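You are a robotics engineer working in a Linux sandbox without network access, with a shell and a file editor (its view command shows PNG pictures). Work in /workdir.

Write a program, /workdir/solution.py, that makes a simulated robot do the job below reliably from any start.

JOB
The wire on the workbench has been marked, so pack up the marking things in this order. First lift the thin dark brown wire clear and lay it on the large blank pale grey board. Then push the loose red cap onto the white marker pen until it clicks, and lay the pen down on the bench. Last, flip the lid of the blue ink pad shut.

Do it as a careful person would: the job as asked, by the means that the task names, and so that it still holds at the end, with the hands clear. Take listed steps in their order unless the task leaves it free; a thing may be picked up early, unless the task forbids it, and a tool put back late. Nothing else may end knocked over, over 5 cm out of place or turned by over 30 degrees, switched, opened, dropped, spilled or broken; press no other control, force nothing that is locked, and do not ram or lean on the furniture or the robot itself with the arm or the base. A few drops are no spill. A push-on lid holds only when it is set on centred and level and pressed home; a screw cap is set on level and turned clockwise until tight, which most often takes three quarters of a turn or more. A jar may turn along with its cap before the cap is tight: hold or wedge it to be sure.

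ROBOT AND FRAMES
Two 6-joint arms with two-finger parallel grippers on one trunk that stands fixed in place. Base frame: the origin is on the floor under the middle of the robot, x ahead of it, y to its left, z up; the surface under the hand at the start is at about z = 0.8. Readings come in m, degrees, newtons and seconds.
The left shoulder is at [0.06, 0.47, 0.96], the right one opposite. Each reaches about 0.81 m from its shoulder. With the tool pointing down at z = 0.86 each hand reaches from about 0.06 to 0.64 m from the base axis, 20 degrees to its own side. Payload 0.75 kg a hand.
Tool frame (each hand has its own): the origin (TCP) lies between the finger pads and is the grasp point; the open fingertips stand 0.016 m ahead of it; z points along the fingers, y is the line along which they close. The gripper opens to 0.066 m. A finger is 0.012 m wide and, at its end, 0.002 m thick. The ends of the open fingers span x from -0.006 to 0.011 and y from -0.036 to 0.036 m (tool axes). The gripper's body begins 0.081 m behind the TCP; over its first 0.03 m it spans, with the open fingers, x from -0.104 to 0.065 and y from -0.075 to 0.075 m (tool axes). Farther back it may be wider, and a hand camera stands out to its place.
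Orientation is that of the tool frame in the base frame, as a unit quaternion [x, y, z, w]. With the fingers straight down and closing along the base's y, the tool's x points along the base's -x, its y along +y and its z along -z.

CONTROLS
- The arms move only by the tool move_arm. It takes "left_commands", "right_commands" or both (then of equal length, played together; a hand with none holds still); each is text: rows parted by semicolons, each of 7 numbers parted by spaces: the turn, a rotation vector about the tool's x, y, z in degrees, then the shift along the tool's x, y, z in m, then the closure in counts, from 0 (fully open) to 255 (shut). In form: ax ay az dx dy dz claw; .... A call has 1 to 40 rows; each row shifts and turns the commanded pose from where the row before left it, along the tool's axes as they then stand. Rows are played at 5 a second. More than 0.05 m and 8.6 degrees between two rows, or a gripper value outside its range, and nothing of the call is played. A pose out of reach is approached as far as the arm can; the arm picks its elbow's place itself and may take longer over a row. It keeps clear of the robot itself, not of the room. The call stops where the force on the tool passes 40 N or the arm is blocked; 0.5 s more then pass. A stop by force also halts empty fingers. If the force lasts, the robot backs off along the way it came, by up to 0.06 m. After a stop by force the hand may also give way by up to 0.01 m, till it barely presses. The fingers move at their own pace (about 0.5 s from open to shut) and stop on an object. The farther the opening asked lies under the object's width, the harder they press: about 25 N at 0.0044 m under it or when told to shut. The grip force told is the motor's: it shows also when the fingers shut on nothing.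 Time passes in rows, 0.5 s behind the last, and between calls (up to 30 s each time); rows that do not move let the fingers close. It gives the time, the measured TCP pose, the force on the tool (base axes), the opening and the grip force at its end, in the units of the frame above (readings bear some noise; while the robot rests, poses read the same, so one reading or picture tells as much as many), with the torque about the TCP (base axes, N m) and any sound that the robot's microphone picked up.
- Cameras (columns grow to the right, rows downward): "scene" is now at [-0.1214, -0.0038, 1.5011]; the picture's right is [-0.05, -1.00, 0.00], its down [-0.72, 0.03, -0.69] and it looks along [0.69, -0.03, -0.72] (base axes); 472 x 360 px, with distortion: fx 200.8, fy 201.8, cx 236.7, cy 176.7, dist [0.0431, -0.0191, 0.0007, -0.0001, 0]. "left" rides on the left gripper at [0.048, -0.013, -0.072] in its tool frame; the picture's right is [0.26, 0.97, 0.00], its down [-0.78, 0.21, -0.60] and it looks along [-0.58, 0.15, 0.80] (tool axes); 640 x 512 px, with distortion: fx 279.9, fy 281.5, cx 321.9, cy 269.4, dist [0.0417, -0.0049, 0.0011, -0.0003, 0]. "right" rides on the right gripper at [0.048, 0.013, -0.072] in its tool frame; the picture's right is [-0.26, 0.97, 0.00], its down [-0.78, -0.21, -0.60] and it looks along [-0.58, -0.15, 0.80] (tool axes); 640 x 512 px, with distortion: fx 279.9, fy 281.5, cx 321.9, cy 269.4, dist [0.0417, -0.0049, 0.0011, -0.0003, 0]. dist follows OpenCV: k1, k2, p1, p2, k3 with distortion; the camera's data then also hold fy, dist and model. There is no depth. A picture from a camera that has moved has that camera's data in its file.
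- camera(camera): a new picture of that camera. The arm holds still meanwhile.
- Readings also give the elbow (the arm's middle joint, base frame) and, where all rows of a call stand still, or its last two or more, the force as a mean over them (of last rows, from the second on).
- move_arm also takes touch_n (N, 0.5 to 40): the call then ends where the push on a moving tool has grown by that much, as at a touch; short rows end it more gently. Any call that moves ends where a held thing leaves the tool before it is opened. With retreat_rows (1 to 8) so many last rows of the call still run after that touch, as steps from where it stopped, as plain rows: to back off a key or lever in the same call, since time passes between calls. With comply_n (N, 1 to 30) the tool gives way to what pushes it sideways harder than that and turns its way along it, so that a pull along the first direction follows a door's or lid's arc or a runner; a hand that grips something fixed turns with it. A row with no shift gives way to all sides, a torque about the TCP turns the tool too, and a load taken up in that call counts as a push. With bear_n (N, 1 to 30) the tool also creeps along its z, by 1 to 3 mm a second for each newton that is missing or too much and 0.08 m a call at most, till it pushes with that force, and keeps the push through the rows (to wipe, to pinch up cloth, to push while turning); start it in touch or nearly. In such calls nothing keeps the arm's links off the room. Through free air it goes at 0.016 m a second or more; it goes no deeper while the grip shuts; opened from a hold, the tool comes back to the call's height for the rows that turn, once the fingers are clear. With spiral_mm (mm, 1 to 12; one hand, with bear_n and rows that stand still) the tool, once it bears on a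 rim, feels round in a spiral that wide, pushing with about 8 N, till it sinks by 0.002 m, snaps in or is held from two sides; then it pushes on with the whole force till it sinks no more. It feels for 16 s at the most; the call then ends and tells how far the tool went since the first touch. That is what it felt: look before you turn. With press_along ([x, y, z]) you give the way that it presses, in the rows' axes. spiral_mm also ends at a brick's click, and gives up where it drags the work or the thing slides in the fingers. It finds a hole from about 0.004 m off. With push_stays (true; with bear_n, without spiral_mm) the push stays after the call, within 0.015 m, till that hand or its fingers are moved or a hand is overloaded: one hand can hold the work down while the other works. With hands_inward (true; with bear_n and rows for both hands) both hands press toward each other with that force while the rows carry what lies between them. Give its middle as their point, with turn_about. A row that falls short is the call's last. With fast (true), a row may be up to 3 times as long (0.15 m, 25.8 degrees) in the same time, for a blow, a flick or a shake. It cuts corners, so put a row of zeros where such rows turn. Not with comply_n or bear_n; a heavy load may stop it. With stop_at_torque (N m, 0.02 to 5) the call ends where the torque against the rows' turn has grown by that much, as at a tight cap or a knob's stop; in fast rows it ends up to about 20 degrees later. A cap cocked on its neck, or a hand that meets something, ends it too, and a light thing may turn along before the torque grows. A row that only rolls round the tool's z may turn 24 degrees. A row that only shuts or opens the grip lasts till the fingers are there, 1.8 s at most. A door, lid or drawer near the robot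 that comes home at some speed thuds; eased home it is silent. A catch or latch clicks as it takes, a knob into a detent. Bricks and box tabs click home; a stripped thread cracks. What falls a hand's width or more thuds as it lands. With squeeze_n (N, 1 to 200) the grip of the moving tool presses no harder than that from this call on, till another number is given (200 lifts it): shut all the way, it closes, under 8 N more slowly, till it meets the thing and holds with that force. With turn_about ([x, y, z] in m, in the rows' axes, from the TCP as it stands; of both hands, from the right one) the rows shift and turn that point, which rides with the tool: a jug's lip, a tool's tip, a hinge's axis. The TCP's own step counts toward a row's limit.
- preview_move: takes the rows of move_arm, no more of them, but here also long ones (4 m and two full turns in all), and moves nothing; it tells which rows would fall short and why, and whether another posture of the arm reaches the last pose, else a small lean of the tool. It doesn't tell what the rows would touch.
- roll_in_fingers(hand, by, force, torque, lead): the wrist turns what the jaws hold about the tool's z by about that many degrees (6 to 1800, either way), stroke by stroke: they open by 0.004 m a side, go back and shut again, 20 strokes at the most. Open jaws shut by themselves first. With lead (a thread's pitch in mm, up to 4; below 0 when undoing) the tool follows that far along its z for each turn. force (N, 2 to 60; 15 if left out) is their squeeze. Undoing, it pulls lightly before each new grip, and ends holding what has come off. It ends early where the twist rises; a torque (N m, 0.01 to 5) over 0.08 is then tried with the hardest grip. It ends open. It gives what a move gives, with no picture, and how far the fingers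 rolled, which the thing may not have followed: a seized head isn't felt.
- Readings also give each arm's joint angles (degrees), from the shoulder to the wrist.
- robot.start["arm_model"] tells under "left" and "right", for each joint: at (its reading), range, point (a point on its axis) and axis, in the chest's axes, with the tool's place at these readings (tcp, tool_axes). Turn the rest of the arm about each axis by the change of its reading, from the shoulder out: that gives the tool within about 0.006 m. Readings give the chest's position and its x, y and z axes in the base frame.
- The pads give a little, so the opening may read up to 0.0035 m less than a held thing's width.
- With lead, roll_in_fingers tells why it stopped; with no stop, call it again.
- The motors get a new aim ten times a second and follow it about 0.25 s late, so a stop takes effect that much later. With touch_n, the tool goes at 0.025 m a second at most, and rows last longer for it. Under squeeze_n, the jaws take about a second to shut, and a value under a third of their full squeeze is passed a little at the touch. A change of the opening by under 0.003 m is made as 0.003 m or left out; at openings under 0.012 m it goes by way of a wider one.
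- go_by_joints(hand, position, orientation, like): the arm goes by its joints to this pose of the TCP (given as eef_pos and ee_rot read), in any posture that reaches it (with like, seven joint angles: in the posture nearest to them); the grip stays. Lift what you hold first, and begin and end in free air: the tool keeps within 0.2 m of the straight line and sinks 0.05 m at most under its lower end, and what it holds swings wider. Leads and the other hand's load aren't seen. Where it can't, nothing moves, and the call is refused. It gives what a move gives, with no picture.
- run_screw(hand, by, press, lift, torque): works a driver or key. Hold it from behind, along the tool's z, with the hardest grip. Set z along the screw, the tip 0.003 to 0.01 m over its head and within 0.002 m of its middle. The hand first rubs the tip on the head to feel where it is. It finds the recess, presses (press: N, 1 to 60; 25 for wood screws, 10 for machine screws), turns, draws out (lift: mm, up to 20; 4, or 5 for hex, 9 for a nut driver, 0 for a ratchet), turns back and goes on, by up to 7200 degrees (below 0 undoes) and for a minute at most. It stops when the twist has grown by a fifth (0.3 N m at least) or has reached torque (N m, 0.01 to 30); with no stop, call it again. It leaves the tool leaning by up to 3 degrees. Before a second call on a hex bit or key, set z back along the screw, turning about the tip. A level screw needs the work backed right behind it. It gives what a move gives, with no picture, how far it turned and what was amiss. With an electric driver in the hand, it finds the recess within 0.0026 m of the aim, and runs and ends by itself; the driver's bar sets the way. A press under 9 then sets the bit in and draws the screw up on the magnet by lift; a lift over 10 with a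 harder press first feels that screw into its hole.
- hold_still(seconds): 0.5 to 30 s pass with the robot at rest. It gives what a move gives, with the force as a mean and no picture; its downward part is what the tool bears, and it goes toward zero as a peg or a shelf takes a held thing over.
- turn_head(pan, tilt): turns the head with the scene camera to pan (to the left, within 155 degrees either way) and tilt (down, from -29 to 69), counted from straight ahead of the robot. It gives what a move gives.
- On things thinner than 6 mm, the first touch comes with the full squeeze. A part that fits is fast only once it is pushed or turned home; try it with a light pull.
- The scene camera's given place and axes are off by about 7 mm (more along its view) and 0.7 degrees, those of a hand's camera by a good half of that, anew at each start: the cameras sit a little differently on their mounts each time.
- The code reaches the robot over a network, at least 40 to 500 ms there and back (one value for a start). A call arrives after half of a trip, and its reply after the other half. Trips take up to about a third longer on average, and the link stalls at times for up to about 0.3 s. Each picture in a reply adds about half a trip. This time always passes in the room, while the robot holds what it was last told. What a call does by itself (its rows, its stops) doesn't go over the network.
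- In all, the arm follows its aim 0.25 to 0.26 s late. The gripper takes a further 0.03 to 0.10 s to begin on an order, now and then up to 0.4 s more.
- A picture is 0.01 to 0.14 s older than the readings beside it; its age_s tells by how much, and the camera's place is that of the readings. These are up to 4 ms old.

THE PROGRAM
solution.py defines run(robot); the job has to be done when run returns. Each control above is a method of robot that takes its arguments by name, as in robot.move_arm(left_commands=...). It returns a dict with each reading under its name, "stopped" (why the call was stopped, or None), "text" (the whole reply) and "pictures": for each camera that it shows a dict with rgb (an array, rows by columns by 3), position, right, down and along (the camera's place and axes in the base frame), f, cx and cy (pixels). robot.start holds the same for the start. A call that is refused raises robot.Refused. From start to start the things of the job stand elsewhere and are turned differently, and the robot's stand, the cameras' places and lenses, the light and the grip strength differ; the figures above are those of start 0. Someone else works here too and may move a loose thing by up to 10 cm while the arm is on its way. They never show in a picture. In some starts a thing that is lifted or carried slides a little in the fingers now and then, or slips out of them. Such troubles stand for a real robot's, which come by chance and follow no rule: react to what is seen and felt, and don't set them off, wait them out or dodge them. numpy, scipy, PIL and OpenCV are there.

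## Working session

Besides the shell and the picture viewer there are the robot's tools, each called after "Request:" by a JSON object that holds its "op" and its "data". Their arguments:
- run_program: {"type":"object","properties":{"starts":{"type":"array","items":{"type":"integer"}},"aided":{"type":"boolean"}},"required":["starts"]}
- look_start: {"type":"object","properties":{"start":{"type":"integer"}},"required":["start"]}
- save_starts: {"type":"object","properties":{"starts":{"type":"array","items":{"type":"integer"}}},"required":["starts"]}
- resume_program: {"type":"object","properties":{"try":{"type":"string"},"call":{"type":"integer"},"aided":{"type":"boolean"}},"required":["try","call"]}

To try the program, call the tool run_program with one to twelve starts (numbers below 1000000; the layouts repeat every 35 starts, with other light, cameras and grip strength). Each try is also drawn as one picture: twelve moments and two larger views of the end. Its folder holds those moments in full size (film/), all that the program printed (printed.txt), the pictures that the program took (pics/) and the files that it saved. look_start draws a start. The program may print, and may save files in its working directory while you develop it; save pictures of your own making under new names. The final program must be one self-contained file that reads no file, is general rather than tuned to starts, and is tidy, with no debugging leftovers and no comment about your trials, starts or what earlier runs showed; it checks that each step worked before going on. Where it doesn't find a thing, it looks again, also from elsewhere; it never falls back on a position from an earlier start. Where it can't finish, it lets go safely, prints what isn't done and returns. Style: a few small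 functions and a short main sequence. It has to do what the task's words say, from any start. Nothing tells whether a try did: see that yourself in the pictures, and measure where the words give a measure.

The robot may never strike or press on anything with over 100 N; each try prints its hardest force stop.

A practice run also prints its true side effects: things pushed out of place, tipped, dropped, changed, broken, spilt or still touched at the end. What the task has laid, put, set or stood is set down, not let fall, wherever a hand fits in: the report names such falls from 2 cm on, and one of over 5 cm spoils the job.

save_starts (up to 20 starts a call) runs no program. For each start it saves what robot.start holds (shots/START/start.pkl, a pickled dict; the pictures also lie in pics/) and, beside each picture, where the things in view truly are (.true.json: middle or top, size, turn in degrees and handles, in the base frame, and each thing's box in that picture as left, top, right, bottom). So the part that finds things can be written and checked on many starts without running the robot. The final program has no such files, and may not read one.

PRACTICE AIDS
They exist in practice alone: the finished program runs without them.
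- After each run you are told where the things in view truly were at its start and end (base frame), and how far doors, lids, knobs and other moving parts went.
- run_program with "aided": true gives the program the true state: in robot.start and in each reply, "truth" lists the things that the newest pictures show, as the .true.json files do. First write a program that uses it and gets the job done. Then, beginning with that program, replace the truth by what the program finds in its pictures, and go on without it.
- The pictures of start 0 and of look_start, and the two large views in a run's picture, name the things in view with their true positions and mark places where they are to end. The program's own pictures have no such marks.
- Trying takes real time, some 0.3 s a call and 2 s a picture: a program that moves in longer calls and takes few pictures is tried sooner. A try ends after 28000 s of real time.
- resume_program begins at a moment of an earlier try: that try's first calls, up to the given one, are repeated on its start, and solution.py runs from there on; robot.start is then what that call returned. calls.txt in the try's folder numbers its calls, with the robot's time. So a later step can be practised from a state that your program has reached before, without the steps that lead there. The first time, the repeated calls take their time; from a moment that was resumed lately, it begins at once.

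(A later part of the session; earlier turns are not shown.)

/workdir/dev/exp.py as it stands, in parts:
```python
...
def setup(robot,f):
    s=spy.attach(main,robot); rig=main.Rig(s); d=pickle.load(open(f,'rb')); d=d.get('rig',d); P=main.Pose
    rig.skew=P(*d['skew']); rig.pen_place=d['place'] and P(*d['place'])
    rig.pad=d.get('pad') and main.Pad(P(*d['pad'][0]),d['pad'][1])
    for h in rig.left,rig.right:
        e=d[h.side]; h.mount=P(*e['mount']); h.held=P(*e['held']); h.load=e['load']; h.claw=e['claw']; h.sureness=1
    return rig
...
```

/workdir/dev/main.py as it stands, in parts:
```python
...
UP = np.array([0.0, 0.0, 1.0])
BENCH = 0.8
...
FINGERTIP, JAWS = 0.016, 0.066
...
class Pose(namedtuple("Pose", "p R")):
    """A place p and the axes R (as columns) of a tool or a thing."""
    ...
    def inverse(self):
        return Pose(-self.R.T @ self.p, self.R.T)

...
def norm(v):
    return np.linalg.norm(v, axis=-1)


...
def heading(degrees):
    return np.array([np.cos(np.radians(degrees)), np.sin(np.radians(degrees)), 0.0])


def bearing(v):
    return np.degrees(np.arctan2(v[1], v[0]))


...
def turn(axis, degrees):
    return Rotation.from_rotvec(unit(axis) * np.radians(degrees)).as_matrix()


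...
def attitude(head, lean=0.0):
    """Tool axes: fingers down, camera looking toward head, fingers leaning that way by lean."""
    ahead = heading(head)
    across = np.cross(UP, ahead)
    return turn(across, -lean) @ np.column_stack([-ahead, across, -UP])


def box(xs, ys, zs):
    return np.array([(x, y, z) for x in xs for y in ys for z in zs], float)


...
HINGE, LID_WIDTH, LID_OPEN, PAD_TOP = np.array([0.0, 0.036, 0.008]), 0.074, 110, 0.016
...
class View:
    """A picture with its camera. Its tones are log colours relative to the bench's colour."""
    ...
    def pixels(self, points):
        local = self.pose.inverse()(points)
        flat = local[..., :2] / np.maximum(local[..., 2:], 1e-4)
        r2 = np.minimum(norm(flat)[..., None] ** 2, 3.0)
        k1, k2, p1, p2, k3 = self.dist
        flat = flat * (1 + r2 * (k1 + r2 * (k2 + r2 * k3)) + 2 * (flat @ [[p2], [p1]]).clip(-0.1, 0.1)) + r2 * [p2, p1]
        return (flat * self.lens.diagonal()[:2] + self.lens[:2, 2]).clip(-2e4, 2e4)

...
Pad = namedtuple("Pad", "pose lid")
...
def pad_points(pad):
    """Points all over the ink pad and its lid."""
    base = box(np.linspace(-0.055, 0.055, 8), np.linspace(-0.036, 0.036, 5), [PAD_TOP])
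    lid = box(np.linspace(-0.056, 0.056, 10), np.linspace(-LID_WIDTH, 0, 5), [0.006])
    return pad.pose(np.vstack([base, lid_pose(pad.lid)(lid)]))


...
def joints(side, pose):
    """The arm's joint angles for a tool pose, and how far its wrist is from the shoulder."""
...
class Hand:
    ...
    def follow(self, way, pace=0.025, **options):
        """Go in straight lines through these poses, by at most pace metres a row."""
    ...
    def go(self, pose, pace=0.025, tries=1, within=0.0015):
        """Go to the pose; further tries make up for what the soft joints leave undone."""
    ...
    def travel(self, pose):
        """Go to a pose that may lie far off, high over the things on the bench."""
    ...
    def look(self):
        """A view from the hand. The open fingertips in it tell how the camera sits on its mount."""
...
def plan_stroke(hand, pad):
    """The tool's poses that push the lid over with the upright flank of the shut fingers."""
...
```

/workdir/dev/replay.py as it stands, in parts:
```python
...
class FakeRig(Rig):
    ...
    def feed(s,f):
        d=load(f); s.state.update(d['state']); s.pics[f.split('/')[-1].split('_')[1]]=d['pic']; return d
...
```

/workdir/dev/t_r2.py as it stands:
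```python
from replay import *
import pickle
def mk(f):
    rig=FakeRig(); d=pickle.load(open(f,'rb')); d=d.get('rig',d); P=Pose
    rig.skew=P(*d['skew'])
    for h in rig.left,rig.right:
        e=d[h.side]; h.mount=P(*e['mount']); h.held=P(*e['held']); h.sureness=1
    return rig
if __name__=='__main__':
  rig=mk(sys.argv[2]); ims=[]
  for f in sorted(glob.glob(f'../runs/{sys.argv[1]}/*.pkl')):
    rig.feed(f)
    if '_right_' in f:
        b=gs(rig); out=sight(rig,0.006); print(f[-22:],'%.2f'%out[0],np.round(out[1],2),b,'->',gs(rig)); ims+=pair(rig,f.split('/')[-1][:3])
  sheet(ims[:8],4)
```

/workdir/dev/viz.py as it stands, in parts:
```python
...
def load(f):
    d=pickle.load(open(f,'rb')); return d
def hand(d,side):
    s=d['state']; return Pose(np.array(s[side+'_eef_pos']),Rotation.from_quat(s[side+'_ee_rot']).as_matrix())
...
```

```bash
cd /workdir; for s in 199 201; do echo == $s; awk '/shut_lid/{f=1} f' runs/026_start$s/log.txt | head -48 | grep -E '^#' | cut -c1-150 ; done; ls runs/026_start199/*.pkl | tail -32 | head -8
```

```text
== 199
#153 t188.7 shut_lid/home_in/grip  R [ 0.3182 -0.1809  0.8925] F[ 0.  1. -7.] o0.0659 g0 
#154 t189.9 travel/rise/go  R [ 0.3232 -0.1786  0.9588] F[-2.  0. -9.] o0.0659 g0 
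#155 t192.4 overview/park/travel  R [ 0.2832 -0.4993  1.0154] F[14. -1.  3.] o0.0659 g0 
#156 PIC 34 scene attempt/shut_lid/home_in/search/<lambda>/overview
#157 t195.8 shut_lid/home_in/travel  R [ 0.5566 -0.3156  1.0181] F[-20.  -6.  -8.] o0.0659 g0 
#158 PIC 35 right attempt/shut_lid/home_in/look
#159 t197.7 shut_lid/home_in/go  R [ 0.5742 -0.3182  0.9471] F[4. 1. 7.] o0.0659 g0 
#160 t198.6 shut_lid/home_in/go  R [ 0.5702 -0.3206  0.9375] F[6. 2. 6.] o0.0659 g0 
#161 PIC 36 right attempt/shut_lid/home_in/look
#162 t200.4 attempt/shut_lid/grip  R [ 0.5699 -0.321   0.9366] F[4. 2. 6.] o0.0000 g18 
#163 t202.0 attempt/shut_lid/go  R [ 0.6609 -0.2688  0.9181] F[-30. -11.  -4.] o0.0000 g18 
#164 t202.9 attempt/shut_lid/go  R [ 0.6629 -0.2645  0.9213] F[-16.  -6.  -0.] o0.0000 g19 
#165 t205.4 attempt/shut_lid  R [ 0.6409 -0.2767  0.8415] F[29. 10. -4.] o0.0000 g18 
#166 t207.1 attempt/shut_lid/go  R [ 0.6308 -0.2878  0.8674] F[26.  9. -3.] o0.0000 g18 
#167 t208.3 attempt/shut_lid/go  R [ 0.6175 -0.2953  0.8747] F[24.  9. -1.] o0.0000 g18 
#168 t209.6 attempt/shut_lid/go  R [ 0.6053 -0.3026  0.8804] F[19.  6. -4.] o0.0000 g18 
#169 t210.8 attempt/shut_lid/go  R [ 0.5922 -0.3127  0.882 ] F[21.  7. -2.] o0.0000 g18 
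#170 t212.1 attempt/shut_lid/go  R [ 0.5781 -0.3203  0.8766] F[19.  6. -1.] o0.0000 g18 
#171 t213.5 attempt/shut_lid/go  R [ 0.5675 -0.3302  0.862 ] F[20.  7. -1.] o0.0000 g18 
#172 t214.8 attempt/shut_lid/go  R [ 0.5589 -0.3358  0.8469] F[19.  6. -3.] o0.0000 g19 
#173 t216.7 shut_lid/touch_down/press  R [ 0.5612 -0.336   0.8459] F[7. 2. 5.] o0.0000 g18 
#174 t218.5 shut_lid/touch_down/press  R [ 0.5634 -0.3355  0.8319] F[5. 2. 6.] o0.0000 g18 
#175 t220.3 shut_lid/touch_down/press  R [ 0.563  -0.3358  0.8165] F[ 4.  1. 15.] o0.0000 g18 
#176 t222.2 shut_lid/touch_down/press  R [ 0.563  -0.3358  0.8166] F[-0. -1. 10.] o0.0000 g18 
#177 t224.1 shut_lid/touch_down/press  R [ 0.563  -0.3358  0.8165] F[-2. -1. 14.] o0.0000 g18 
#178 t224.9 shut_lid/touch_down/go  R [ 0.5629 -0.3358  0.8166] F[-1. -0. 11.] o0.0000 g18 
#179 t226.8 attempt/shut_lid/go  R [ 0.5556 -0.3375  0.8779] F[ -2.  -1. -10.] o0.0000 g18 
#180 t228.1 attempt/shut_lid/grip  R [ 0.5566 -0.3377  0.8796] F[ 2.  1. -8.] o0.0659 g0 
#181 t229.3 attempt/shut_lid/go  R [ 0.5556 -0.3376  0.9379] F[-3. -0. -9.] o0.0659 g0 
#182 PIC 37 right attempt/shut_lid/look
== 201
#179 t232.2 shut_lid/home_in/grip  R [ 0.3096 -0.2317  0.8957] F[ 6.  5. -5.] o0.0658 g0 
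#180 t233.5 travel/rise/go  R [ 0.3164 -0.2301  0.9578] F[ 0.  1. -8.] o0.0658 g0 
#181 t236.2 overview/park/travel  R [ 0.2815 -0.4995  1.0155] F[12. -0.  3.] o0.0658 g0 
#182 PIC 46 scene attempt/shut_lid/home_in/search/<lambda>/overview
#183 t239.0 shut_lid/home_in/travel  R [ 0.4126 -0.2402  1.0146] F[-13.  -9.  -7.] o0.0658 g0 
#184 PIC 47 right attempt/shut_lid/home_in/look
#185 t241.3 shut_lid/home_in/go  R [ 0.4317 -0.2581  0.9461] F[1. 2. 5.] o0.0658 g0 
#186 t242.3 shut_lid/home_in/go  R [ 0.4302 -0.2606  0.9391] F[2. 2. 6.] o0.0658 g0 
#187 PIC 48 right attempt/shut_lid/home_in/look
#188 t244.5 attempt/shut_lid/grip  R [ 0.4303 -0.2617  0.938 ] F[0. 0. 4.] o0.0000 g18 
#189 t246.1 attempt/shut_lid/go  R [ 0.4319 -0.1659  0.9213] F[-13. -12.  -2.] o0.0000 g18 
#190 t248.7 attempt/shut_lid  R [ 0.4331 -0.1875  0.845 ] F[15. 12. -4.] o0.0000 g18 
#191 t250.4 attempt/shut_lid/go  R [ 0.4343 -0.2042  0.8682] F[15. 12. -3.] o0.0000 g18 
#192 t251.7 attempt/shut_lid/go  R [ 0.435  -0.2182  0.8757] F[13.  9. -5.] o0.0000 g18 
#193 t253.0 attempt/shut_lid/go  R [ 0.4349 -0.2341  0.8809] F[14.  9. -4.] o0.0000 g18 
#194 t254.4 attempt/shut_lid/go  R [ 0.4369 -0.2484  0.8821] F[15. 10. -2.] o0.0000 g18 
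#195 t255.7 attempt/shut_lid/go  R [ 0.4346 -0.2673  0.8754] F[15.  8. -2.] o0.0000 g18 
#196 t257.0 attempt/shut_lid/go  R [ 0.4374 -0.2785  0.8678] F[ 9.  6. -1.] o0.0000 g18 
#197 t258.5 attempt/shut_lid/go  R [ 0.4407 -0.2882  0.855 ] F[2. 1. 6.] o0.0000 g18 
#198 t260.5 shut_lid/touch_down/press  R [ 0.4407 -0.2885  0.8447] F[2. 2. 5.] o0.0000 g18 
#199 t262.4 shut_lid/touch_down/press  R [ 0.4411 -0.2886  0.8344] F[3. 1. 6.] o0.0000 g18 
#200 t264.3 shut_lid/touch_down/press  R [ 0.4415 -0.2883  0.829 ] F[ 1.  0. 10.] o0.0000 g18 
#201 t266.2 shut_lid/touch_down/press  R [ 0.4415 -0.2884  0.829 ] F[4. 3. 8.] o0.0000 g18 
#202 t268.2 shut_lid/touch_down/press  R [ 0.4417 -0.2884  0.8289] F[ 4.  2. 12.] o0.0000 g18 
#203 t270.1 shut_lid/touch_down/press  R [ 0.4419 -0.2883  0.8288] F[ 2.  2. 15.] o0.0000 g18 
#204 t271.0 shut_lid/touch_down/go  R [ 0.442  -0.2883  0.8289] F[ 1.  0. 11.] o0.0000 g18 
#205 t272.9 attempt/shut_lid/go  R [ 0.4375 -0.2904  0.8973] F[-0.  1. -8.] o0.0000 g18 
#206 t274.3 attempt/shut_lid/grip  R [ 0.4378 -0.2904  0.8983] F[ 4.  2. -8.] o0.0658 g0 
#207 t275.6 attempt/shut_lid/go  R [ 0.4378 -0.2903  0.9561] F[ 2.  0. -9.] o0.0658 g0 
#208 PIC 49 right attempt/shut_lid/look
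runs/026_start199/028_right_sight.pkl
runs/026_start199/029_left_sight.pkl
runs/026_start199/030_right_sight.pkl
runs/026_start199/031_scene_overview.pkl
runs/026_start199/032_right_feel.pkl
runs/026_start199/033_right_lay_pen.pkl
runs/026_start199/034_scene_overview.pkl
runs/026_start199/035_right_home_in.pkl
```

View /workdir/runs/026_start199/film.png

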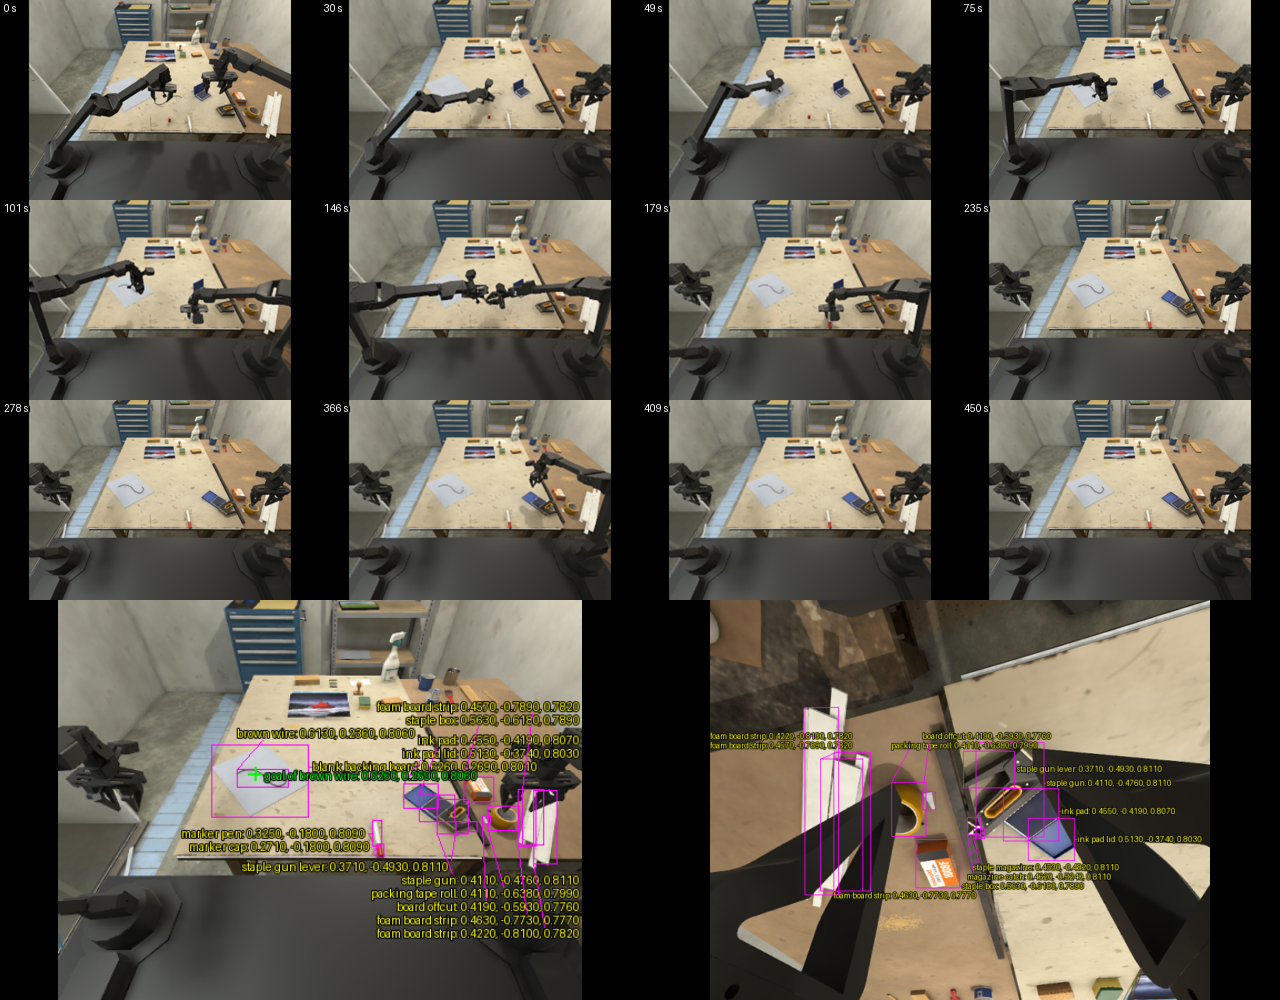

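```bash
cd /workdir; cat dev/mont.py | head -30; ls runs/026_start201/*.pkl | cut -d/ -f3 | head -50 | tr '\n' ' '; grep -n 'find_pad' runs/026_start201/log.txt | head -14 | cut -c1-110
```

```text
import sys,pickle,glob,numpy as np,cv2
# mont.py cols scale files...
cols=int(sys.argv[1]); sc=float(sys.argv[2]); fs=sys.argv[3:]
ims=[]
for f in fs:
    im=pickle.load(open(f,'rb'))['pic']['rgb'][...,::-1].copy() if f.endswith('pkl') else cv2.imread(f)
    c=np.zeros((512,640,3),np.uint8); 
    if im.shape[0]>512 or im.shape[1]>640:
        k=min(512/im.shape[0],640/im.shape[1]); im=cv2.resize(im,None,fx=k,fy=k,interpolation=cv2.INTER_AREA)
    c[:im.shape[0],:im.shape[1]]=im
    c=cv2.resize(c,None,fx=sc,fy=sc,interpolation=cv2.INTER_AREA if sc<1 else cv2.INTER_CUBIC)
    cv2.putText(c,'/'.join(f.split('/')[-2:])[-36:-4],(3,14),0,0.45,(0,255,255),1); ims.append(c)
while len(ims)%cols: ims.append(ims[0]*0)
cv2.imwrite('/workdir/dev/m.png',np.vstack([np.hstack(ims[i:i+cols]) for i in range(0,len(ims),cols)]))
001_right_calibrate.pkl 002_left_calibrate.pkl 003_scene_overview.pkl 004_scene_overview.pkl 005_left_home_in.pkl 006_left_home_in.pkl 007_scene_move_wire.pkl 008_scene_overview.pkl 009_scene_overview.pkl 010_left_home_in.pkl 011_left_home_in.pkl 012_scene_overview.pkl 013_right_home_in.pkl 014_right_home_in.pkl 015_left_feel.pkl 016_right_feel.pkl 017_left_sight.pkl 018_right_sight.pkl 019_left_sight.pkl 020_right_sight.pkl 021_left_sight.pkl 022_right_sight.pkl 023_left_sight.pkl 024_right_sight.pkl 025_left_sight.pkl 026_right_sight.pkl 027_left_sight.pkl 028_right_sight.pkl 029_left_sight.pkl 030_right_sight.pkl 031_left_sight.pkl 032_right_sight.pkl 033_left_sight.pkl 034_right_sight.pkl 035_left_sight.pkl 036_right_sight.pkl 037_left_sight.pkl 038_right_sight.pkl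 039_left_sight.pkl 040_right_sight.pkl 041_left_sight.pkl 042_right_sight.pkl 043_scene_overview.pkl 044_right_feel.pkl 045_right_lay_pen.pkl 046_scene_overview.pkl 047_right_home_in.pkl 048_right_home_in.pkl 049_right_shut_lid.pkl 050_scene_overview.pkl 11:    * find_pad 0.6849 0.6883 [p[ 0.4263 -0.2456  0.8   ] z[0. 0. 1.]] 90.0000 110 {} {}
14:    * find_pad 0.6685 0.6897 [p[ 0.4252 -0.244   0.8   ] z[0. 0. 1.]] 90.0000 110 {} {}
61:    * find_pad 0.6823 0.6956 [p[ 0.4252 -0.2446  0.8   ] z[0. 0. 1.]] 90.0000 110 {} {}
67:    * find_pad 0.6691 0.6888 [p[ 0.426  -0.2435  0.8   ] z[0. 0. 1.]] 102.0000 110 {} {}
85:    * find_pad 0.6685 0.6846 [p[ 0.4254 -0.2456  0.8   ] z[0. 0. 1.]] 90.0000 110 {} {}
322:    * find_pad 0.6783 0.6965 [p[ 0.4268 -0.2463  0.8   ] z[0. 0. 1.]] 106.0000 110 {} {}
347:    * find_pad 0.5591 0.4483 [p[ 0.435  -0.2723  0.8   ] z[0. 0. 1.]] 32.0000 110 {} {}
348:    * find_pad 0.6391 0.4483 [p[ 0.435  -0.2723  0.8   ] z[0. 0. 1.]] 32.0000 110 {} {}
352:    * find_pad 0.7581 0.3489 [p[ 0.4304 -0.2761  0.8   ] z[0. 0. 1.]] -2.0000 110 {} {}
358:    * find_pad 0.7518 0.4161 [p[ 0.4368 -0.2799  0.8   ] z[0. 0. 1.]] 2.0000 110 {} {}
391:    * find_pad 0.8232 0.4179 [p[ 0.3969 -0.2512  0.8   ] z[0. 0. 1.]] -96.0000 135 {} {}
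397:    * find_pad 0.5448 0.4256 [p[ 0.44   -0.2722  0.8   ] z[0. 0. 1.]] 56.0000 135 {} {}
398:    * find_pad 0.6248 0.4256 [p[ 0.44   -0.2722  0.8   ] z[0. 0. 1.]] 56.0000 135 {} {}
402:    * find_pad 0.8391 0.3205 [p[ 0.4609 -0.2645  0.8   ] z[0. 0. 1.]] 84.0000 135 {} {}
```

```bash
cd /workdir; A=runs/026_start201; B=runs/026_start199; python3 dev/mont.py 3 0.66 $A/043*.pkl $A/044*.pkl $A/045*.pkl $A/047*.pkl $B/036*.pkl $B/037*.pkl; sed -n '322,346p' $A/log.txt | cut -c1-170
```

```text
    * find_pad 0.6783 0.6965 [p[ 0.4268 -0.2463  0.8   ] z[0. 0. 1.]] 106.0000 110 {} {}
#162 PIC 44 right attempt/pack_pen/lay_pen/feel/look
    * feel right 0.7919 [p[ 0.014  -0.0003 -0.0019] z[-0.999  0.012  0.033]] [p[ 0.0114 -0.0001  0.004 ] z[-0.988  0.005  0.152]]
#163 t206.8 travel/rise/go  R [ 0.4282 -0.0597  0.9537] F[12.  9. -6.] o0.0171 g22 
#164 t209.3 lay_pen/put_down/travel  R [ 0.3116 -0.2278  0.9482] F[12. 11.  0.] o0.0168 g23 
#165 t210.4 put_down/travel/go  R [ 0.3134 -0.2285  0.9232] F[4. 3. 3.] o0.0168 g23 
#166 t212.7 lay_pen/put_down/go  R [ 0.3142 -0.227   0.8351] F[2. 2. 8.] o0.0168 g23 
#167 t213.7 lay_pen/put_down/go  R [ 0.3117 -0.2287  0.8279] F[-2. -2.  4.] o0.0168 g23 
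#168 t215.6 put_down/touch_down/press  R [ 0.3113 -0.2291  0.8244] F[-1. -1.  6.] o0.0168 g23 
#169 t217.5 put_down/touch_down/press  R [ 0.3114 -0.2289  0.8226] F[0. 1. 8.] o0.0168 g23 
#170 t219.4 put_down/touch_down/press  R [ 0.3119 -0.2287  0.8195] F[2. 1. 7.] o0.0168 g23 
#171 t221.3 put_down/touch_down/press  R [ 0.3122 -0.2287  0.8169] F[-1.  0. 11.] o0.0168 g23 
#172 t223.3 put_down/touch_down/press  R [ 0.3121 -0.2286  0.8168] F[ 0. -0. 11.] o0.0168 g23 
#173 t224.2 put_down/touch_down/go  R [ 0.3121 -0.2286  0.8168] F[-0.  0.  8.] o0.0168 g23 
#174 t225.3 put_down/let_go/grip  R [ 0.3119 -0.2288  0.8165] F[-2. -2.  3.] o0.0238 g0 
#175 t226.4 lay_pen/put_down/grip  R [ 0.3119 -0.2293  0.8161] F[-0. -1.  4.] o0.0398 g0 
#176 t228.8 lay_pen/put_down/go  R [ 0.3086 -0.2317  0.8939] F[ 1. -0. -9.] o0.0398 g0 
#177 t229.9 lay_pen/put_down/grip  R [ 0.3094 -0.2318  0.8953] F[ 6.  4. -5.] o0.0658 g0 
#178 PIC 45 right attempt/pack_pen/lay_pen/look
    * find_pen 1.1640 1.1000
    * laid pen [p[ 0.323  -0.228   0.8072] z[-0.995 -0.041 -0.096]] [p[ 0.3256 -0.231   0.8127] z[-0.991 -0.031 -0.128]] True {}
#179 t232.2 shut_lid/home_in/grip  R [ 0.3096 -0.2317  0.8957] F[ 6.  5. -5.] o0.0658 g0 
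#180 t233.5 travel/rise/go  R [ 0.3164 -0.2301  0.9578] F[ 0.  1. -8.] o0.0658 g0 
#181 t236.2 overview/park/travel  R [ 0.2815 -0.4995  1.0155] F[12. -0.  3.] o0.0658 g0 
#182 PIC 46 scene attempt/shut_lid/home_in/search/<lambda>/overview
```

View /workdir/dev/m.png

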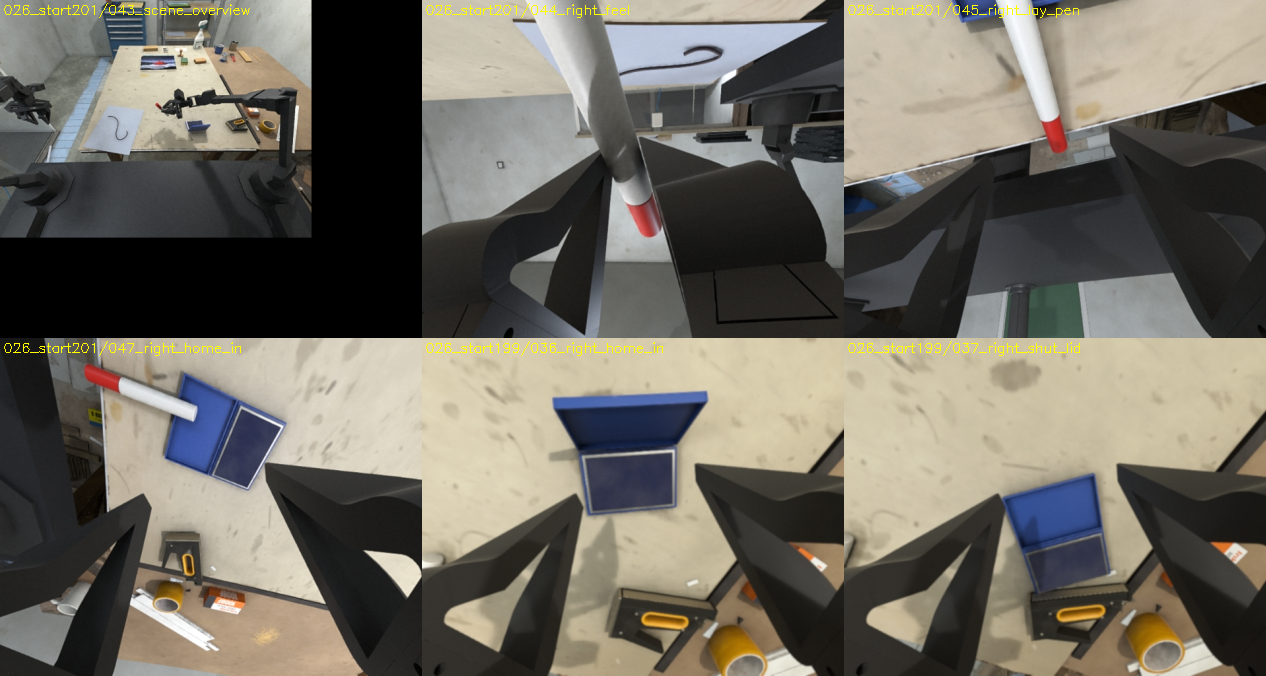

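```bash
cd /workdir; cat dev/exp.py; grep -nE '^(16[0-5])\b' runs/026_start199/calls.txt | cut -c1-120; head -3 runs/026_start199/calls.txt | cut -c1-200; python3 - <<'E'
import json,glob
f=sorted(glob.glob('/workdir/shots/*/pics/*scene.true.json'))[0]
for t in json.load(open(f)) if isinstance(json.load(open(f)),list) else json.load(open(f)).values():
    if 'ink' in str(t): print(t)
E
```

```text
import sys,pickle; sys.path.insert(0,'/workdir/dev')
import main, spy, numpy as np
def setup(robot,f):
    s=spy.attach(main,robot); rig=main.Rig(s); d=pickle.load(open(f,'rb')); d=d.get('rig',d); P=main.Pose
    rig.skew=P(*d['skew']); rig.pen_place=d['place'] and P(*d['place'])
    rig.pad=d.get('pad') and main.Pad(P(*d['pad'][0]),d['pad'][1])
    for h in rig.left,rig.right:
        e=d[h.side]; h.mount=P(*e['mount']); h.held=P(*e['held']); h.load=e['load']; h.claw=e['claw']; h.sureness=1
    return rig
def show(rig,tag):
    pen,aside,gap=main.gauge(rig); main.dbg(tag,(1000*rig.left.pose.R.T@aside).round(1),round(1000*gap,1),rig.state['left_ft_force'],rig.state['right_ft_force'],rig.heard)
160:160 198.6 s move_arm
161:161 198.7 s camera
162:162 200.4 s move_arm
163:163 202.0 s move_arm
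164:164 202.9 s move_arm
165:165 205.4 s move_arm
1 1.1 s turn_head
2 2.3 s go_by_joints
3 2.5 s camera
[{'name': 'brown wire', 'centre': [0.524, -0.032, 0.803], 'corners': [[0.561, -0.142, 0.802], [0.537, 0.05, 0.804], [0.478, 0.044, 0.803], [0.546, -0.158, 0.802]], 'top_z': 0.806, 'box': [218, 173, 264, 190]}, {'name': 'blank backing board', 'centre': [0.574, 0.27, 0.801], 'size': [0.341, 0.264, 0.003], 'yaw': 164.0, 'tilt': 0, 'foot_top_z': [0.8, 0.803], 'box': [127, 149, 210, 210]}, {'name': 'marker pen', 'centre': [0.299, -0.18, 0.809], 'size': [0.019, 0.019, 0.122], 'yaw': -90.0, 'tilt': 90, 'foot_top_z': [0.798, 0.82], 'box': [274, 207, 283, 236]}, {'name': 'ink pad lid', 'centre': [0.427, -0.219, 0.84], 'handles': [[0.428, -0.209, 0.875]], 'moves': 'turns', 'axis': [-1.0, 0.02, 0.0], 'pivot': [0.427, -0.237, 0.808], 'now': 110.1, 'shut_open': [0.0, 179.0], 'box': [280, 174, 289, 205]}, {'name': 'ink pad', 'centre': [0.426, -0.273, 0.807], 'size': [0.11, 0.072, 0.014], 'yaw': -1.0, 'tilt': 0, 'foot_top_z': [0.8, 0.814], 'box': [285, 185, 307, 206]}, {'name': 'staple gun', 'centre': [0.426, -0.466, 0.811], 'size': [0.139, 0.022, 0.066], 'yaw': -73.0, 'tilt': 90, 'foot_top_z': [0.8, 0.822], 'box': [321, 182, 351, 205]}, {'name': 'staple gun lever', 'centre': [0.382, -0.468, 0.811], 'handles': [[0.38, -0.484, 0.811]], 'moves': 'turns', 'axis': [0.0, 0.0, 1.0], 'pivot': [0.388, -0.421, 0.811], 'now': -0.0, 'shut_open': [0.0, 26.0], 'box': [334, 198, 354, 203]}, {'name': 'marker cap', 'centre': [0.33, -0.05, 0.82], 'size': [0.018, 0.018, 0.04], 'yaw': -90.0, 'tilt': 0, 'foot_top_z': [0.8, 0.84], 'box': [242, 209, 247, 219]}, {'name': 'staple magazine', 'centre': [0.462, -0.486, 0.811], 'handles': [[0.473, -0.53, 0.811]], 'moves': 'slides', 'axis': [0.29, -0.96, 0.0], 'now':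 0.0003, 'shut_open': [0.0, 0.09]}, {'name': 'board offcut', 'centre': [0.493, -0.483, 0.801], 'size': [0.017, 0.016, 0.002], 'yaw': -90.0, 'tilt': 0, 'foot_top_z': [0.8, 0.802]}, {'name': 'magazine catch', 'centre': [0.456, -0.529, 0.811], 'handles': [[0.445, -0.531, 0.811]], 'moves': 'turns', 'axis': [0.0, 0.0, -1.0], 'pivot': [0.46, -0.521, 0.811], 'now': -0.0, 'shut_open': [0.0, 28.0]}, {'name': 'board offcut', 'centre': [0.419, -0.593, 0.776], 'size': [0.015, 0.035, 0.002], 'yaw': -90.0, 'tilt': 0, 'foot_top_z': [0.775, 0.777]}, {'name': 'packing tape roll', 'centre': [0.411, -0.638, 0.799], 'size': [0.076, 0.074, 0.048], 'yaw': -90.0, 'tilt': 0, 'foot_top_z': [0.775, 0.823], 'box': [368, 186, 394, 207]}, {'name': 'moulding chip', 'centre': [0.458, -0.625, 0.777], 'size': [0.011, 0.013, 0.004], 'yaw': -90.0, 'tilt': 0, 'foot_top_z': [0.775, 0.779]}, {'name': 'staple box', 'centre': [0.563, -0.618, 0.789], 'size': [0.105, 0.06, 0.028], 'yaw': 179.0, 'tilt': 0, 'foot_top_z': [0.775, 0.803], 'box': [347, 163, 371, 183]}, {'name': 'moulding length', 'centre': [0.665, -0.549, 0.782], 'size': [0.71, 0.02, 0.014], 'yaw': -1.0, 'tilt': 0, 'foot_top_z': [0.775, 0.789], 'box': [313, 123, 372, 221]}]
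```

```bash
cd /workdir; cat > dev/lidexp.py <<'E'
import sys; sys.path.insert(0,'/workdir/dev')
import exp, main, numpy as np
from main import *
def truth(rig):
    r=rig.robot.robot.camera(camera='scene'); T={t['name']:t for t in r['truth']}
    return T.get('ink pad'),T.get('ink pad lid'),r
class Watch:
    def __init__(s,rig):
        s.rig=rig; p,l,_=truth(rig); s.pose=Pose(np.array(p['centre'])*[1,1,0]+BENCH*UP,turn(UP,p['yaw'])); s.out=[]
    def __call__(s,tag=''):
        p,l,r=truth(s.rig); h=s.rig.right
        tip=1000*(s.pose.inverse()(h.pose(FINGERTIP*UP))-HINGE)
        d=1000*s.pose.inverse()(np.array(p['centre'])) if p else None
        s.out.append('%s tip %.0f,%.0f lid %s pad %s'%(tag,tip[1],tip[2],l and l['now'],None if d is None else '%.0f,%.0f,%.0f t%s'%(d[0],d[1],d[2]-7,p['tilt'])))
        open('lid.txt','a').write(s.out[-1]+'\n')
E
cat > solution.py <<'E'
import sys; sys.path.insert(0,'/workdir/dev')
from lidexp import *
def run(robot):
    rig=exp.setup(robot,'/workdir/runs/026_start199/037_right_shut_lid.pkl'); hand=rig.right
    rig.pad=Pad(Pose(np.array([0.5723,-0.3281,0.8]),turn(UP,-56)),110); hand.claw=255
    w=Watch(rig); w('start')
    way=plan_stroke(hand,rig.pad)
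    hand.go(way[0],tries=2,within=0.004); w('0')
    hand.follow(way[1:3],pace=0.012); w('2')
    for pose in way[3:]:
        hand.go(pose,pace=0.007); w()
E
```

```text
(no output)
```

Request:
{"op": "resume_program", "data": {"try": "026_start199", "call": 162, "aided": true}}

```text
start 199: the program ran to its end; ended at 218 s after 21 calls; force stops 0; side effects: ink pad was pushed out of place; ink pad/lid is still touched; picture: runs/027_start199/film.png
truly, at the start (base frame, m): brown wire middle [0.524, -0.032, 0.803]; blank backing board middle [0.62, 0.275, 0.801], turned 39.0 degrees; marker pen middle [0.299, -0.18, 0.809], turned -90.0 degrees; ink pad lid middle [0.618, -0.298, 0.84], turned to 110.1 degrees (shut 0.0, open 179.0); marker cap middle [0.33, -0.05, 0.82], turned -90.0 degrees; staple gun middle [0.426, -0.466, 0.811], turned -73.0 degrees; staple gun lever middle [0.382, -0.468, 0.811], turned to -0.0 degrees (shut 0.0, open 26.0); ink pad middle [0.573, -0.329, 0.807], turned -55.0 degrees; staple magazine middle [0.462, -0.486, 0.811], slid to 0.0003 (shut 0.0, open 0.09); magazine catch middle [0.456, -0.529, 0.811], turned to -0.0 degrees (shut 0.0, open 28.0)
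truly, at the end (base frame, m): brown wire middle [0.613, 0.236, 0.806]; blank backing board middle [0.626, 0.269, 0.801], turned 39.0 degrees; marker pen middle [0.325, -0.18, 0.809], turned -90.0 degrees; ink pad lid middle [0.528, -0.361, 0.821], turned to 149.8 degrees (shut 0.0, open 179.0); ink pad middle [0.474, -0.407, 0.807], turned -50.0 degrees; staple magazine middle [0.458, -0.484, 0.811], slid to 0.0003 (shut 0.0, open 0.09); staple gun middle [0.419, -0.471, 0.811], turned -63.0 degrees; staple gun lever middle [0.376, -0.481, 0.811], turned to -0.0 degrees (shut 0.0, open 26.0); moulding length middle [0.665, -0.549, 0.782], turned -1.0 degrees; staple box middle [0.563, -0.618, 0.789], turned 179.0 degrees; board offcut middle [0.419, -0.593, 0.776], turned -90.0 degrees; marker cap middle [0.271, -0.18, 0.809], turned 90.0 degrees; packing tape roll middle [0.411, -0.638, 0.799], turned -90.0 degrees
truly, parts that move: ink pad lid turns from 0 (shut) to 179 (open) degrees: 110.1 at the start, 103.8 to 149.8 on the way, 149.8 at the end; staple gun lever turns from 0 (shut) to 26 (open) degrees: -0 at the start, -0 to -0 on the way, -0 at the end; staple magazine slides from 0 (shut) to 90 (open) mm: 0.3 at the start, 0.3 to 0.3 on the way, 0.3 at the end; magazine catch turns from 0 (shut) to 28 (open) degrees: -0 at the start, -0 to -0 on the way, -0 at the end
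```

```bash
cd /workdir; cat runs/027*/lid.txt
```

```text
start tip -28,114 lid 110.1 pad 0,0,0 t0
0 tip 79,98 lid 110.1 pad 0,0,0 t0
2 tip 56,19 lid 112.7 pad 7,-22,0 t0
 tip 41,43 lid 112.0 pad 8,-22,0 t0
 tip 25,52 lid 110.3 pad 7,-23,0 t0
 tip 11,58 lid 106.6 pad 9,-29,0 t0
 tip -5,59 lid 103.8 pad 9,-41,0 t0
 tip -20,57 lid 109.0 pad 11,-63,0 t0
 tip -37,35 lid 136.2 pad 14,-106,0 t0
 tip -46,22 lid 149.8 pad 7,-126,0 t0
```

```bash
cd /workdir; cat >> dev/lidexp.py <<'E'
def tool(pad,axes,behind,up):
    return Pose(pad.pose(HINGE+[0,behind,up])-FINGERTIP*axes[:,2],axes)
def axes_for(hand,pad,skew,lean):
    across=heading(bearing(pad.pose.p-SHOULDER[hand.side])+90)
    return turn(across,-lean)@attitude(bearing(-pad.pose.R[:,1])+skew)
E
cat > solution.py <<'E'
import sys; sys.path.insert(0,'/workdir/dev')
from lidexp import *
def run(robot):
    rig=exp.setup(robot,'/workdir/runs/026_start199/037_right_shut_lid.pkl'); hand=rig.right
    pad=rig.pad=Pad(Pose(np.array([0.5723,-0.3281,0.8]),turn(UP,-56)),110); hand.claw=255
    w=Watch(rig)
    A=axes_for(hand,pad,180,21)
    hand.travel(tool(pad,A,0.085,0.12)); w('%s'%np.round(joints('right',tool(pad,A,0.09,0.02))[0]))
    hand.go(tool(pad,A,0.095,0.06),tries=2,within=0.004); w('0')
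    hand.go(tool(pad,A,0.095,0.015),pace=0.012,tries=2,within=0.004); w('1')
    for b,u in [(.085,.015),(.075,.02),(.065,.026),(.055,.033),(.045,.04),(.035,.046),(.025,.052),(.015,.057),(0.0,.06),(-.015,.06)]:
        hand.go(tool(pad,A,b,u),pace=0.007); w('%d,%d'%(1000*b,1000*u))
E
```

```text
(no output)
```

Request:
{"op": "resume_program", "data": {"try": "026_start199", "call": 162, "aided": true}}

```text
start 199: the program ran to its end; ended at 223 s after 29 calls; force stops 0; side effects: ink pad/lid is still touched; picture: runs/028_start199/film.png
truly, at the start (base frame, m): brown wire middle [0.524, -0.032, 0.803]; blank backing board middle [0.62, 0.275, 0.801], turned 39.0 degrees; marker pen middle [0.299, -0.18, 0.809], turned -90.0 degrees; ink pad lid middle [0.618, -0.298, 0.84], turned to 110.1 degrees (shut 0.0, open 179.0); marker cap middle [0.33, -0.05, 0.82], turned -90.0 degrees; staple gun middle [0.426, -0.466, 0.811], turned -73.0 degrees; staple gun lever middle [0.382, -0.468, 0.811], turned to -0.0 degrees (shut 0.0, open 26.0); ink pad middle [0.573, -0.329, 0.807], turned -55.0 degrees; staple magazine middle [0.462, -0.486, 0.811], slid to 0.0003 (shut 0.0, open 0.09); magazine catch middle [0.456, -0.529, 0.811], turned to -0.0 degrees (shut 0.0, open 28.0)
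truly, at the end (base frame, m): brown wire middle [0.613, 0.236, 0.806]; blank backing board middle [0.626, 0.269, 0.801], turned 39.0 degrees; marker pen middle [0.325, -0.18, 0.809], turned -90.0 degrees; ink pad lid middle [0.592, -0.317, 0.843], turned to 60.9 degrees (shut 0.0, open 179.0); ink pad middle [0.572, -0.33, 0.807], turned -56.0 degrees; staple gun middle [0.426, -0.466, 0.811], turned -73.0 degrees; magazine catch middle [0.456, -0.529, 0.811], turned to -0.0 degrees (shut 0.0, open 28.0); staple gun lever middle [0.382, -0.468, 0.811], turned to -0.0 degrees (shut 0.0, open 26.0); moulding length middle [0.665, -0.549, 0.782], turned -1.0 degrees; staple box middle [0.563, -0.618, 0.789], turned 179.0 degrees; board offcut middle [0.419, -0.593, 0.776], turned -90.0 degrees; marker cap middle [0.271, -0.18, 0.809], turned 90.0 degrees; packing tape roll middle [0.411, -0.638, 0.799], turned -90.0 degrees
truly, parts that move: ink pad lid turns from 0 (shut) to 179 (open) degrees: 110.1 at the start, 60.9 to 110.1 on the way, 60.9 at the end; staple gun lever turns from 0 (shut) to 26 (open) degrees: -0 at the start, -0 to -0 on the way, -0 at the end; staple magazine slides from 0 (shut) to 90 (open) mm: 0.3 at the start, 0.3 to 0.3 on the way, 0.3 at the end; magazine catch turns from 0 (shut) to 28 (open) degrees: -0 at the start, -0 to -0 on the way, -0 at the end
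```

```bash
cd /workdir; cat runs/028*/lid.txt
```

```text
[ 19.  55.   0.  45.  -2.  59. -14.] tip 82,127 lid 110.1 pad 0,0,0 t0
0 tip 96,60 lid 110.1 pad 0,0,0 t0
1 tip 95,16 lid 110.1 pad 0,0,0 t0
85,15 tip 83,-4 lid 110.1 pad 0,0,0 t0
75,20 tip 71,9 lid 103.4 pad 0,-1,0 t0
65,26 tip 66,26 lid 101.1 pad 0,-1,0 t0
55,33 tip 55,34 lid 101.1 pad 0,-1,0 t0
45,40 tip 45,41 lid 96.8 pad 0,-1,0 t0
35,46 tip 34,46 lid 90.3 pad 0,-1,0 t0
25,52 tip 26,52 lid 86.4 pad 0,-1,0 t0
15,57 tip 15,57 lid 80.5 pad 0,-1,0 t0
0,60 tip -1,59 lid 69.8 pad 0,-1,0 t0
-15,60 tip -15,61 lid 60.9 pad 0,-1,0 t0
```

```bash
cd /workdir/dev; cat > t_gap.py <<'E'
import json,glob,numpy as np
from main import *
seen={}
for f in sorted(glob.glob('/workdir/shots/*/pics/*scene.true.json')):
    s=int(f.split('/')[3])%35
    T={t['name']:t for t in json.load(open(f))}
    if s in seen or 'ink pad' not in T or 'marker pen' not in T: continue
    pad=Pad(Pose(np.array(T['ink pad']['centre'])*[1,1,0]+BENCH*UP,turn(UP,T['ink pad']['yaw'])),110)
    P=pad_points(pad); pen=np.array(T['marker pen']['centre'])
    line=pen+box(np.linspace(-.06,.061,25),[0],[0])
    g=lambda d: np.min(norm((line[:,None]+d-P)[...,:2]))
    gl=np.min(norm((line[:,None]+[.03,0,0]-P[40:])[...,:2]))
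    seen[s]=(round(1000*g(0)),round(1000*g(np.array([.03,0,0]))),round(1000*gl),round(T['ink pad']['yaw']),np.round(pad.pose.p[:2],2).tolist())
for s,v in sorted(seen.items(),key=lambda kv:kv[1]):
    if v[0]<80: print(s,v)
print(len(seen),sorted(set(range(35))-set(seen)))
E
python3 t_gap.py
```

```text
Traceback (most recent call last):
  File "/workdir/dev/t_gap.py", line 6, in <module>
    T={t['name']:t for t in json.load(open(f))}
       ~^^^^^^^^
TypeError: string indices must be integers, not 'str'
```

```bash
cd /workdir/dev; sed -i "s/for t in json.load(open(f))}/for t in list(json.load(open(f)).values())[0]}/" t_gap.py; python3 t_gap.py
```

```text
Traceback (most recent call last):
  File "/workdir/dev/t_gap.py", line 6, in <module>
    T={t['name']:t for t in list(json.load(open(f)).values())[0]}
                            ~~~~~~~~~~~~~~~~~~~~~~~~~~~~~~~~~^^^
TypeError: 'float' object is not iterable
```

```bash
cd /workdir/dev; sed -i "s/for t in list(json.load(open(f)).values())\[0\]}/for t in [v for v in json.load(open(f)).values() if isinstance(v,list) and v and isinstance(v[0],dict)][0]}/" t_gap.py; python3 t_gap.py
```

```text
26 (5, 3, 3, 96, [0.42, -0.25])
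15 (18, 5, 5, 90, [0.44, -0.1])
0 (27, 25, 25, -1, [0.43, -0.27])
10 (40, 11, 11, 107, [0.5, -0.12])
27 (46, 18, 87, 172, [0.45, -0.23])
20 (47, 18, 68, 174, [0.46, -0.21])
25 (47, 19, 96, -76, [0.44, -0.15])
9 (50, 28, 28, 110, [0.49, -0.23])
21 (54, 39, 39, 103, [0.52, -0.26])
19 (57, 37, 89, -69, [0.46, -0.25])
34 (63, 51, 51, 0, [0.45, -0.3])
23 (63, 62, 128, 148, [0.39, -0.25])
16 (67, 57, 105, 129, [0.4, -0.3])
2 (72, 43, 43, 70, [0.56, -0.11])
32 (75, 75, 150, 166, [0.42, -0.35])
31 (77, 51, 51, 42, [0.52, -0.17])
35 []
```

```bash
cd /workdir/dev; cat > t_deck.py <<'E'
from t_r2 import *
f='../runs/026_start201/045_right_lay_pen.pkl'; rig=mk(f); rig.feed(f); v=rig.right.look()
s=View(load('../runs/026_start201/046_scene_overview.pkl')['pic'])
im=v.rgb[...,::-1].astype(np.uint8).copy(); im2=cv2.resize(s.rgb[...,::-1].astype(np.uint8),None,fx=2,fy=2)
for (x,z),c in [((.27,.8),(0,255,0)),((.2,.8),(0,0,255)),((.2,.85),(255,0,0)),((.24,.75),(0,255,255))]:
    P=box([x],np.linspace(-.4,-.05,15),[z])
    for p in v.pixels(P): cv2.circle(im,tuple(np.int32(p)),2,c,-1)
    for p in s.pixels(P): cv2.circle(im2,tuple(np.int32(2*p)),2,c,-1)
cv2.imwrite('m.png',np.hstack([im,im2[208:720,300:800]]))
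E
python3 t_deck.py
```

```text
(no output)
```

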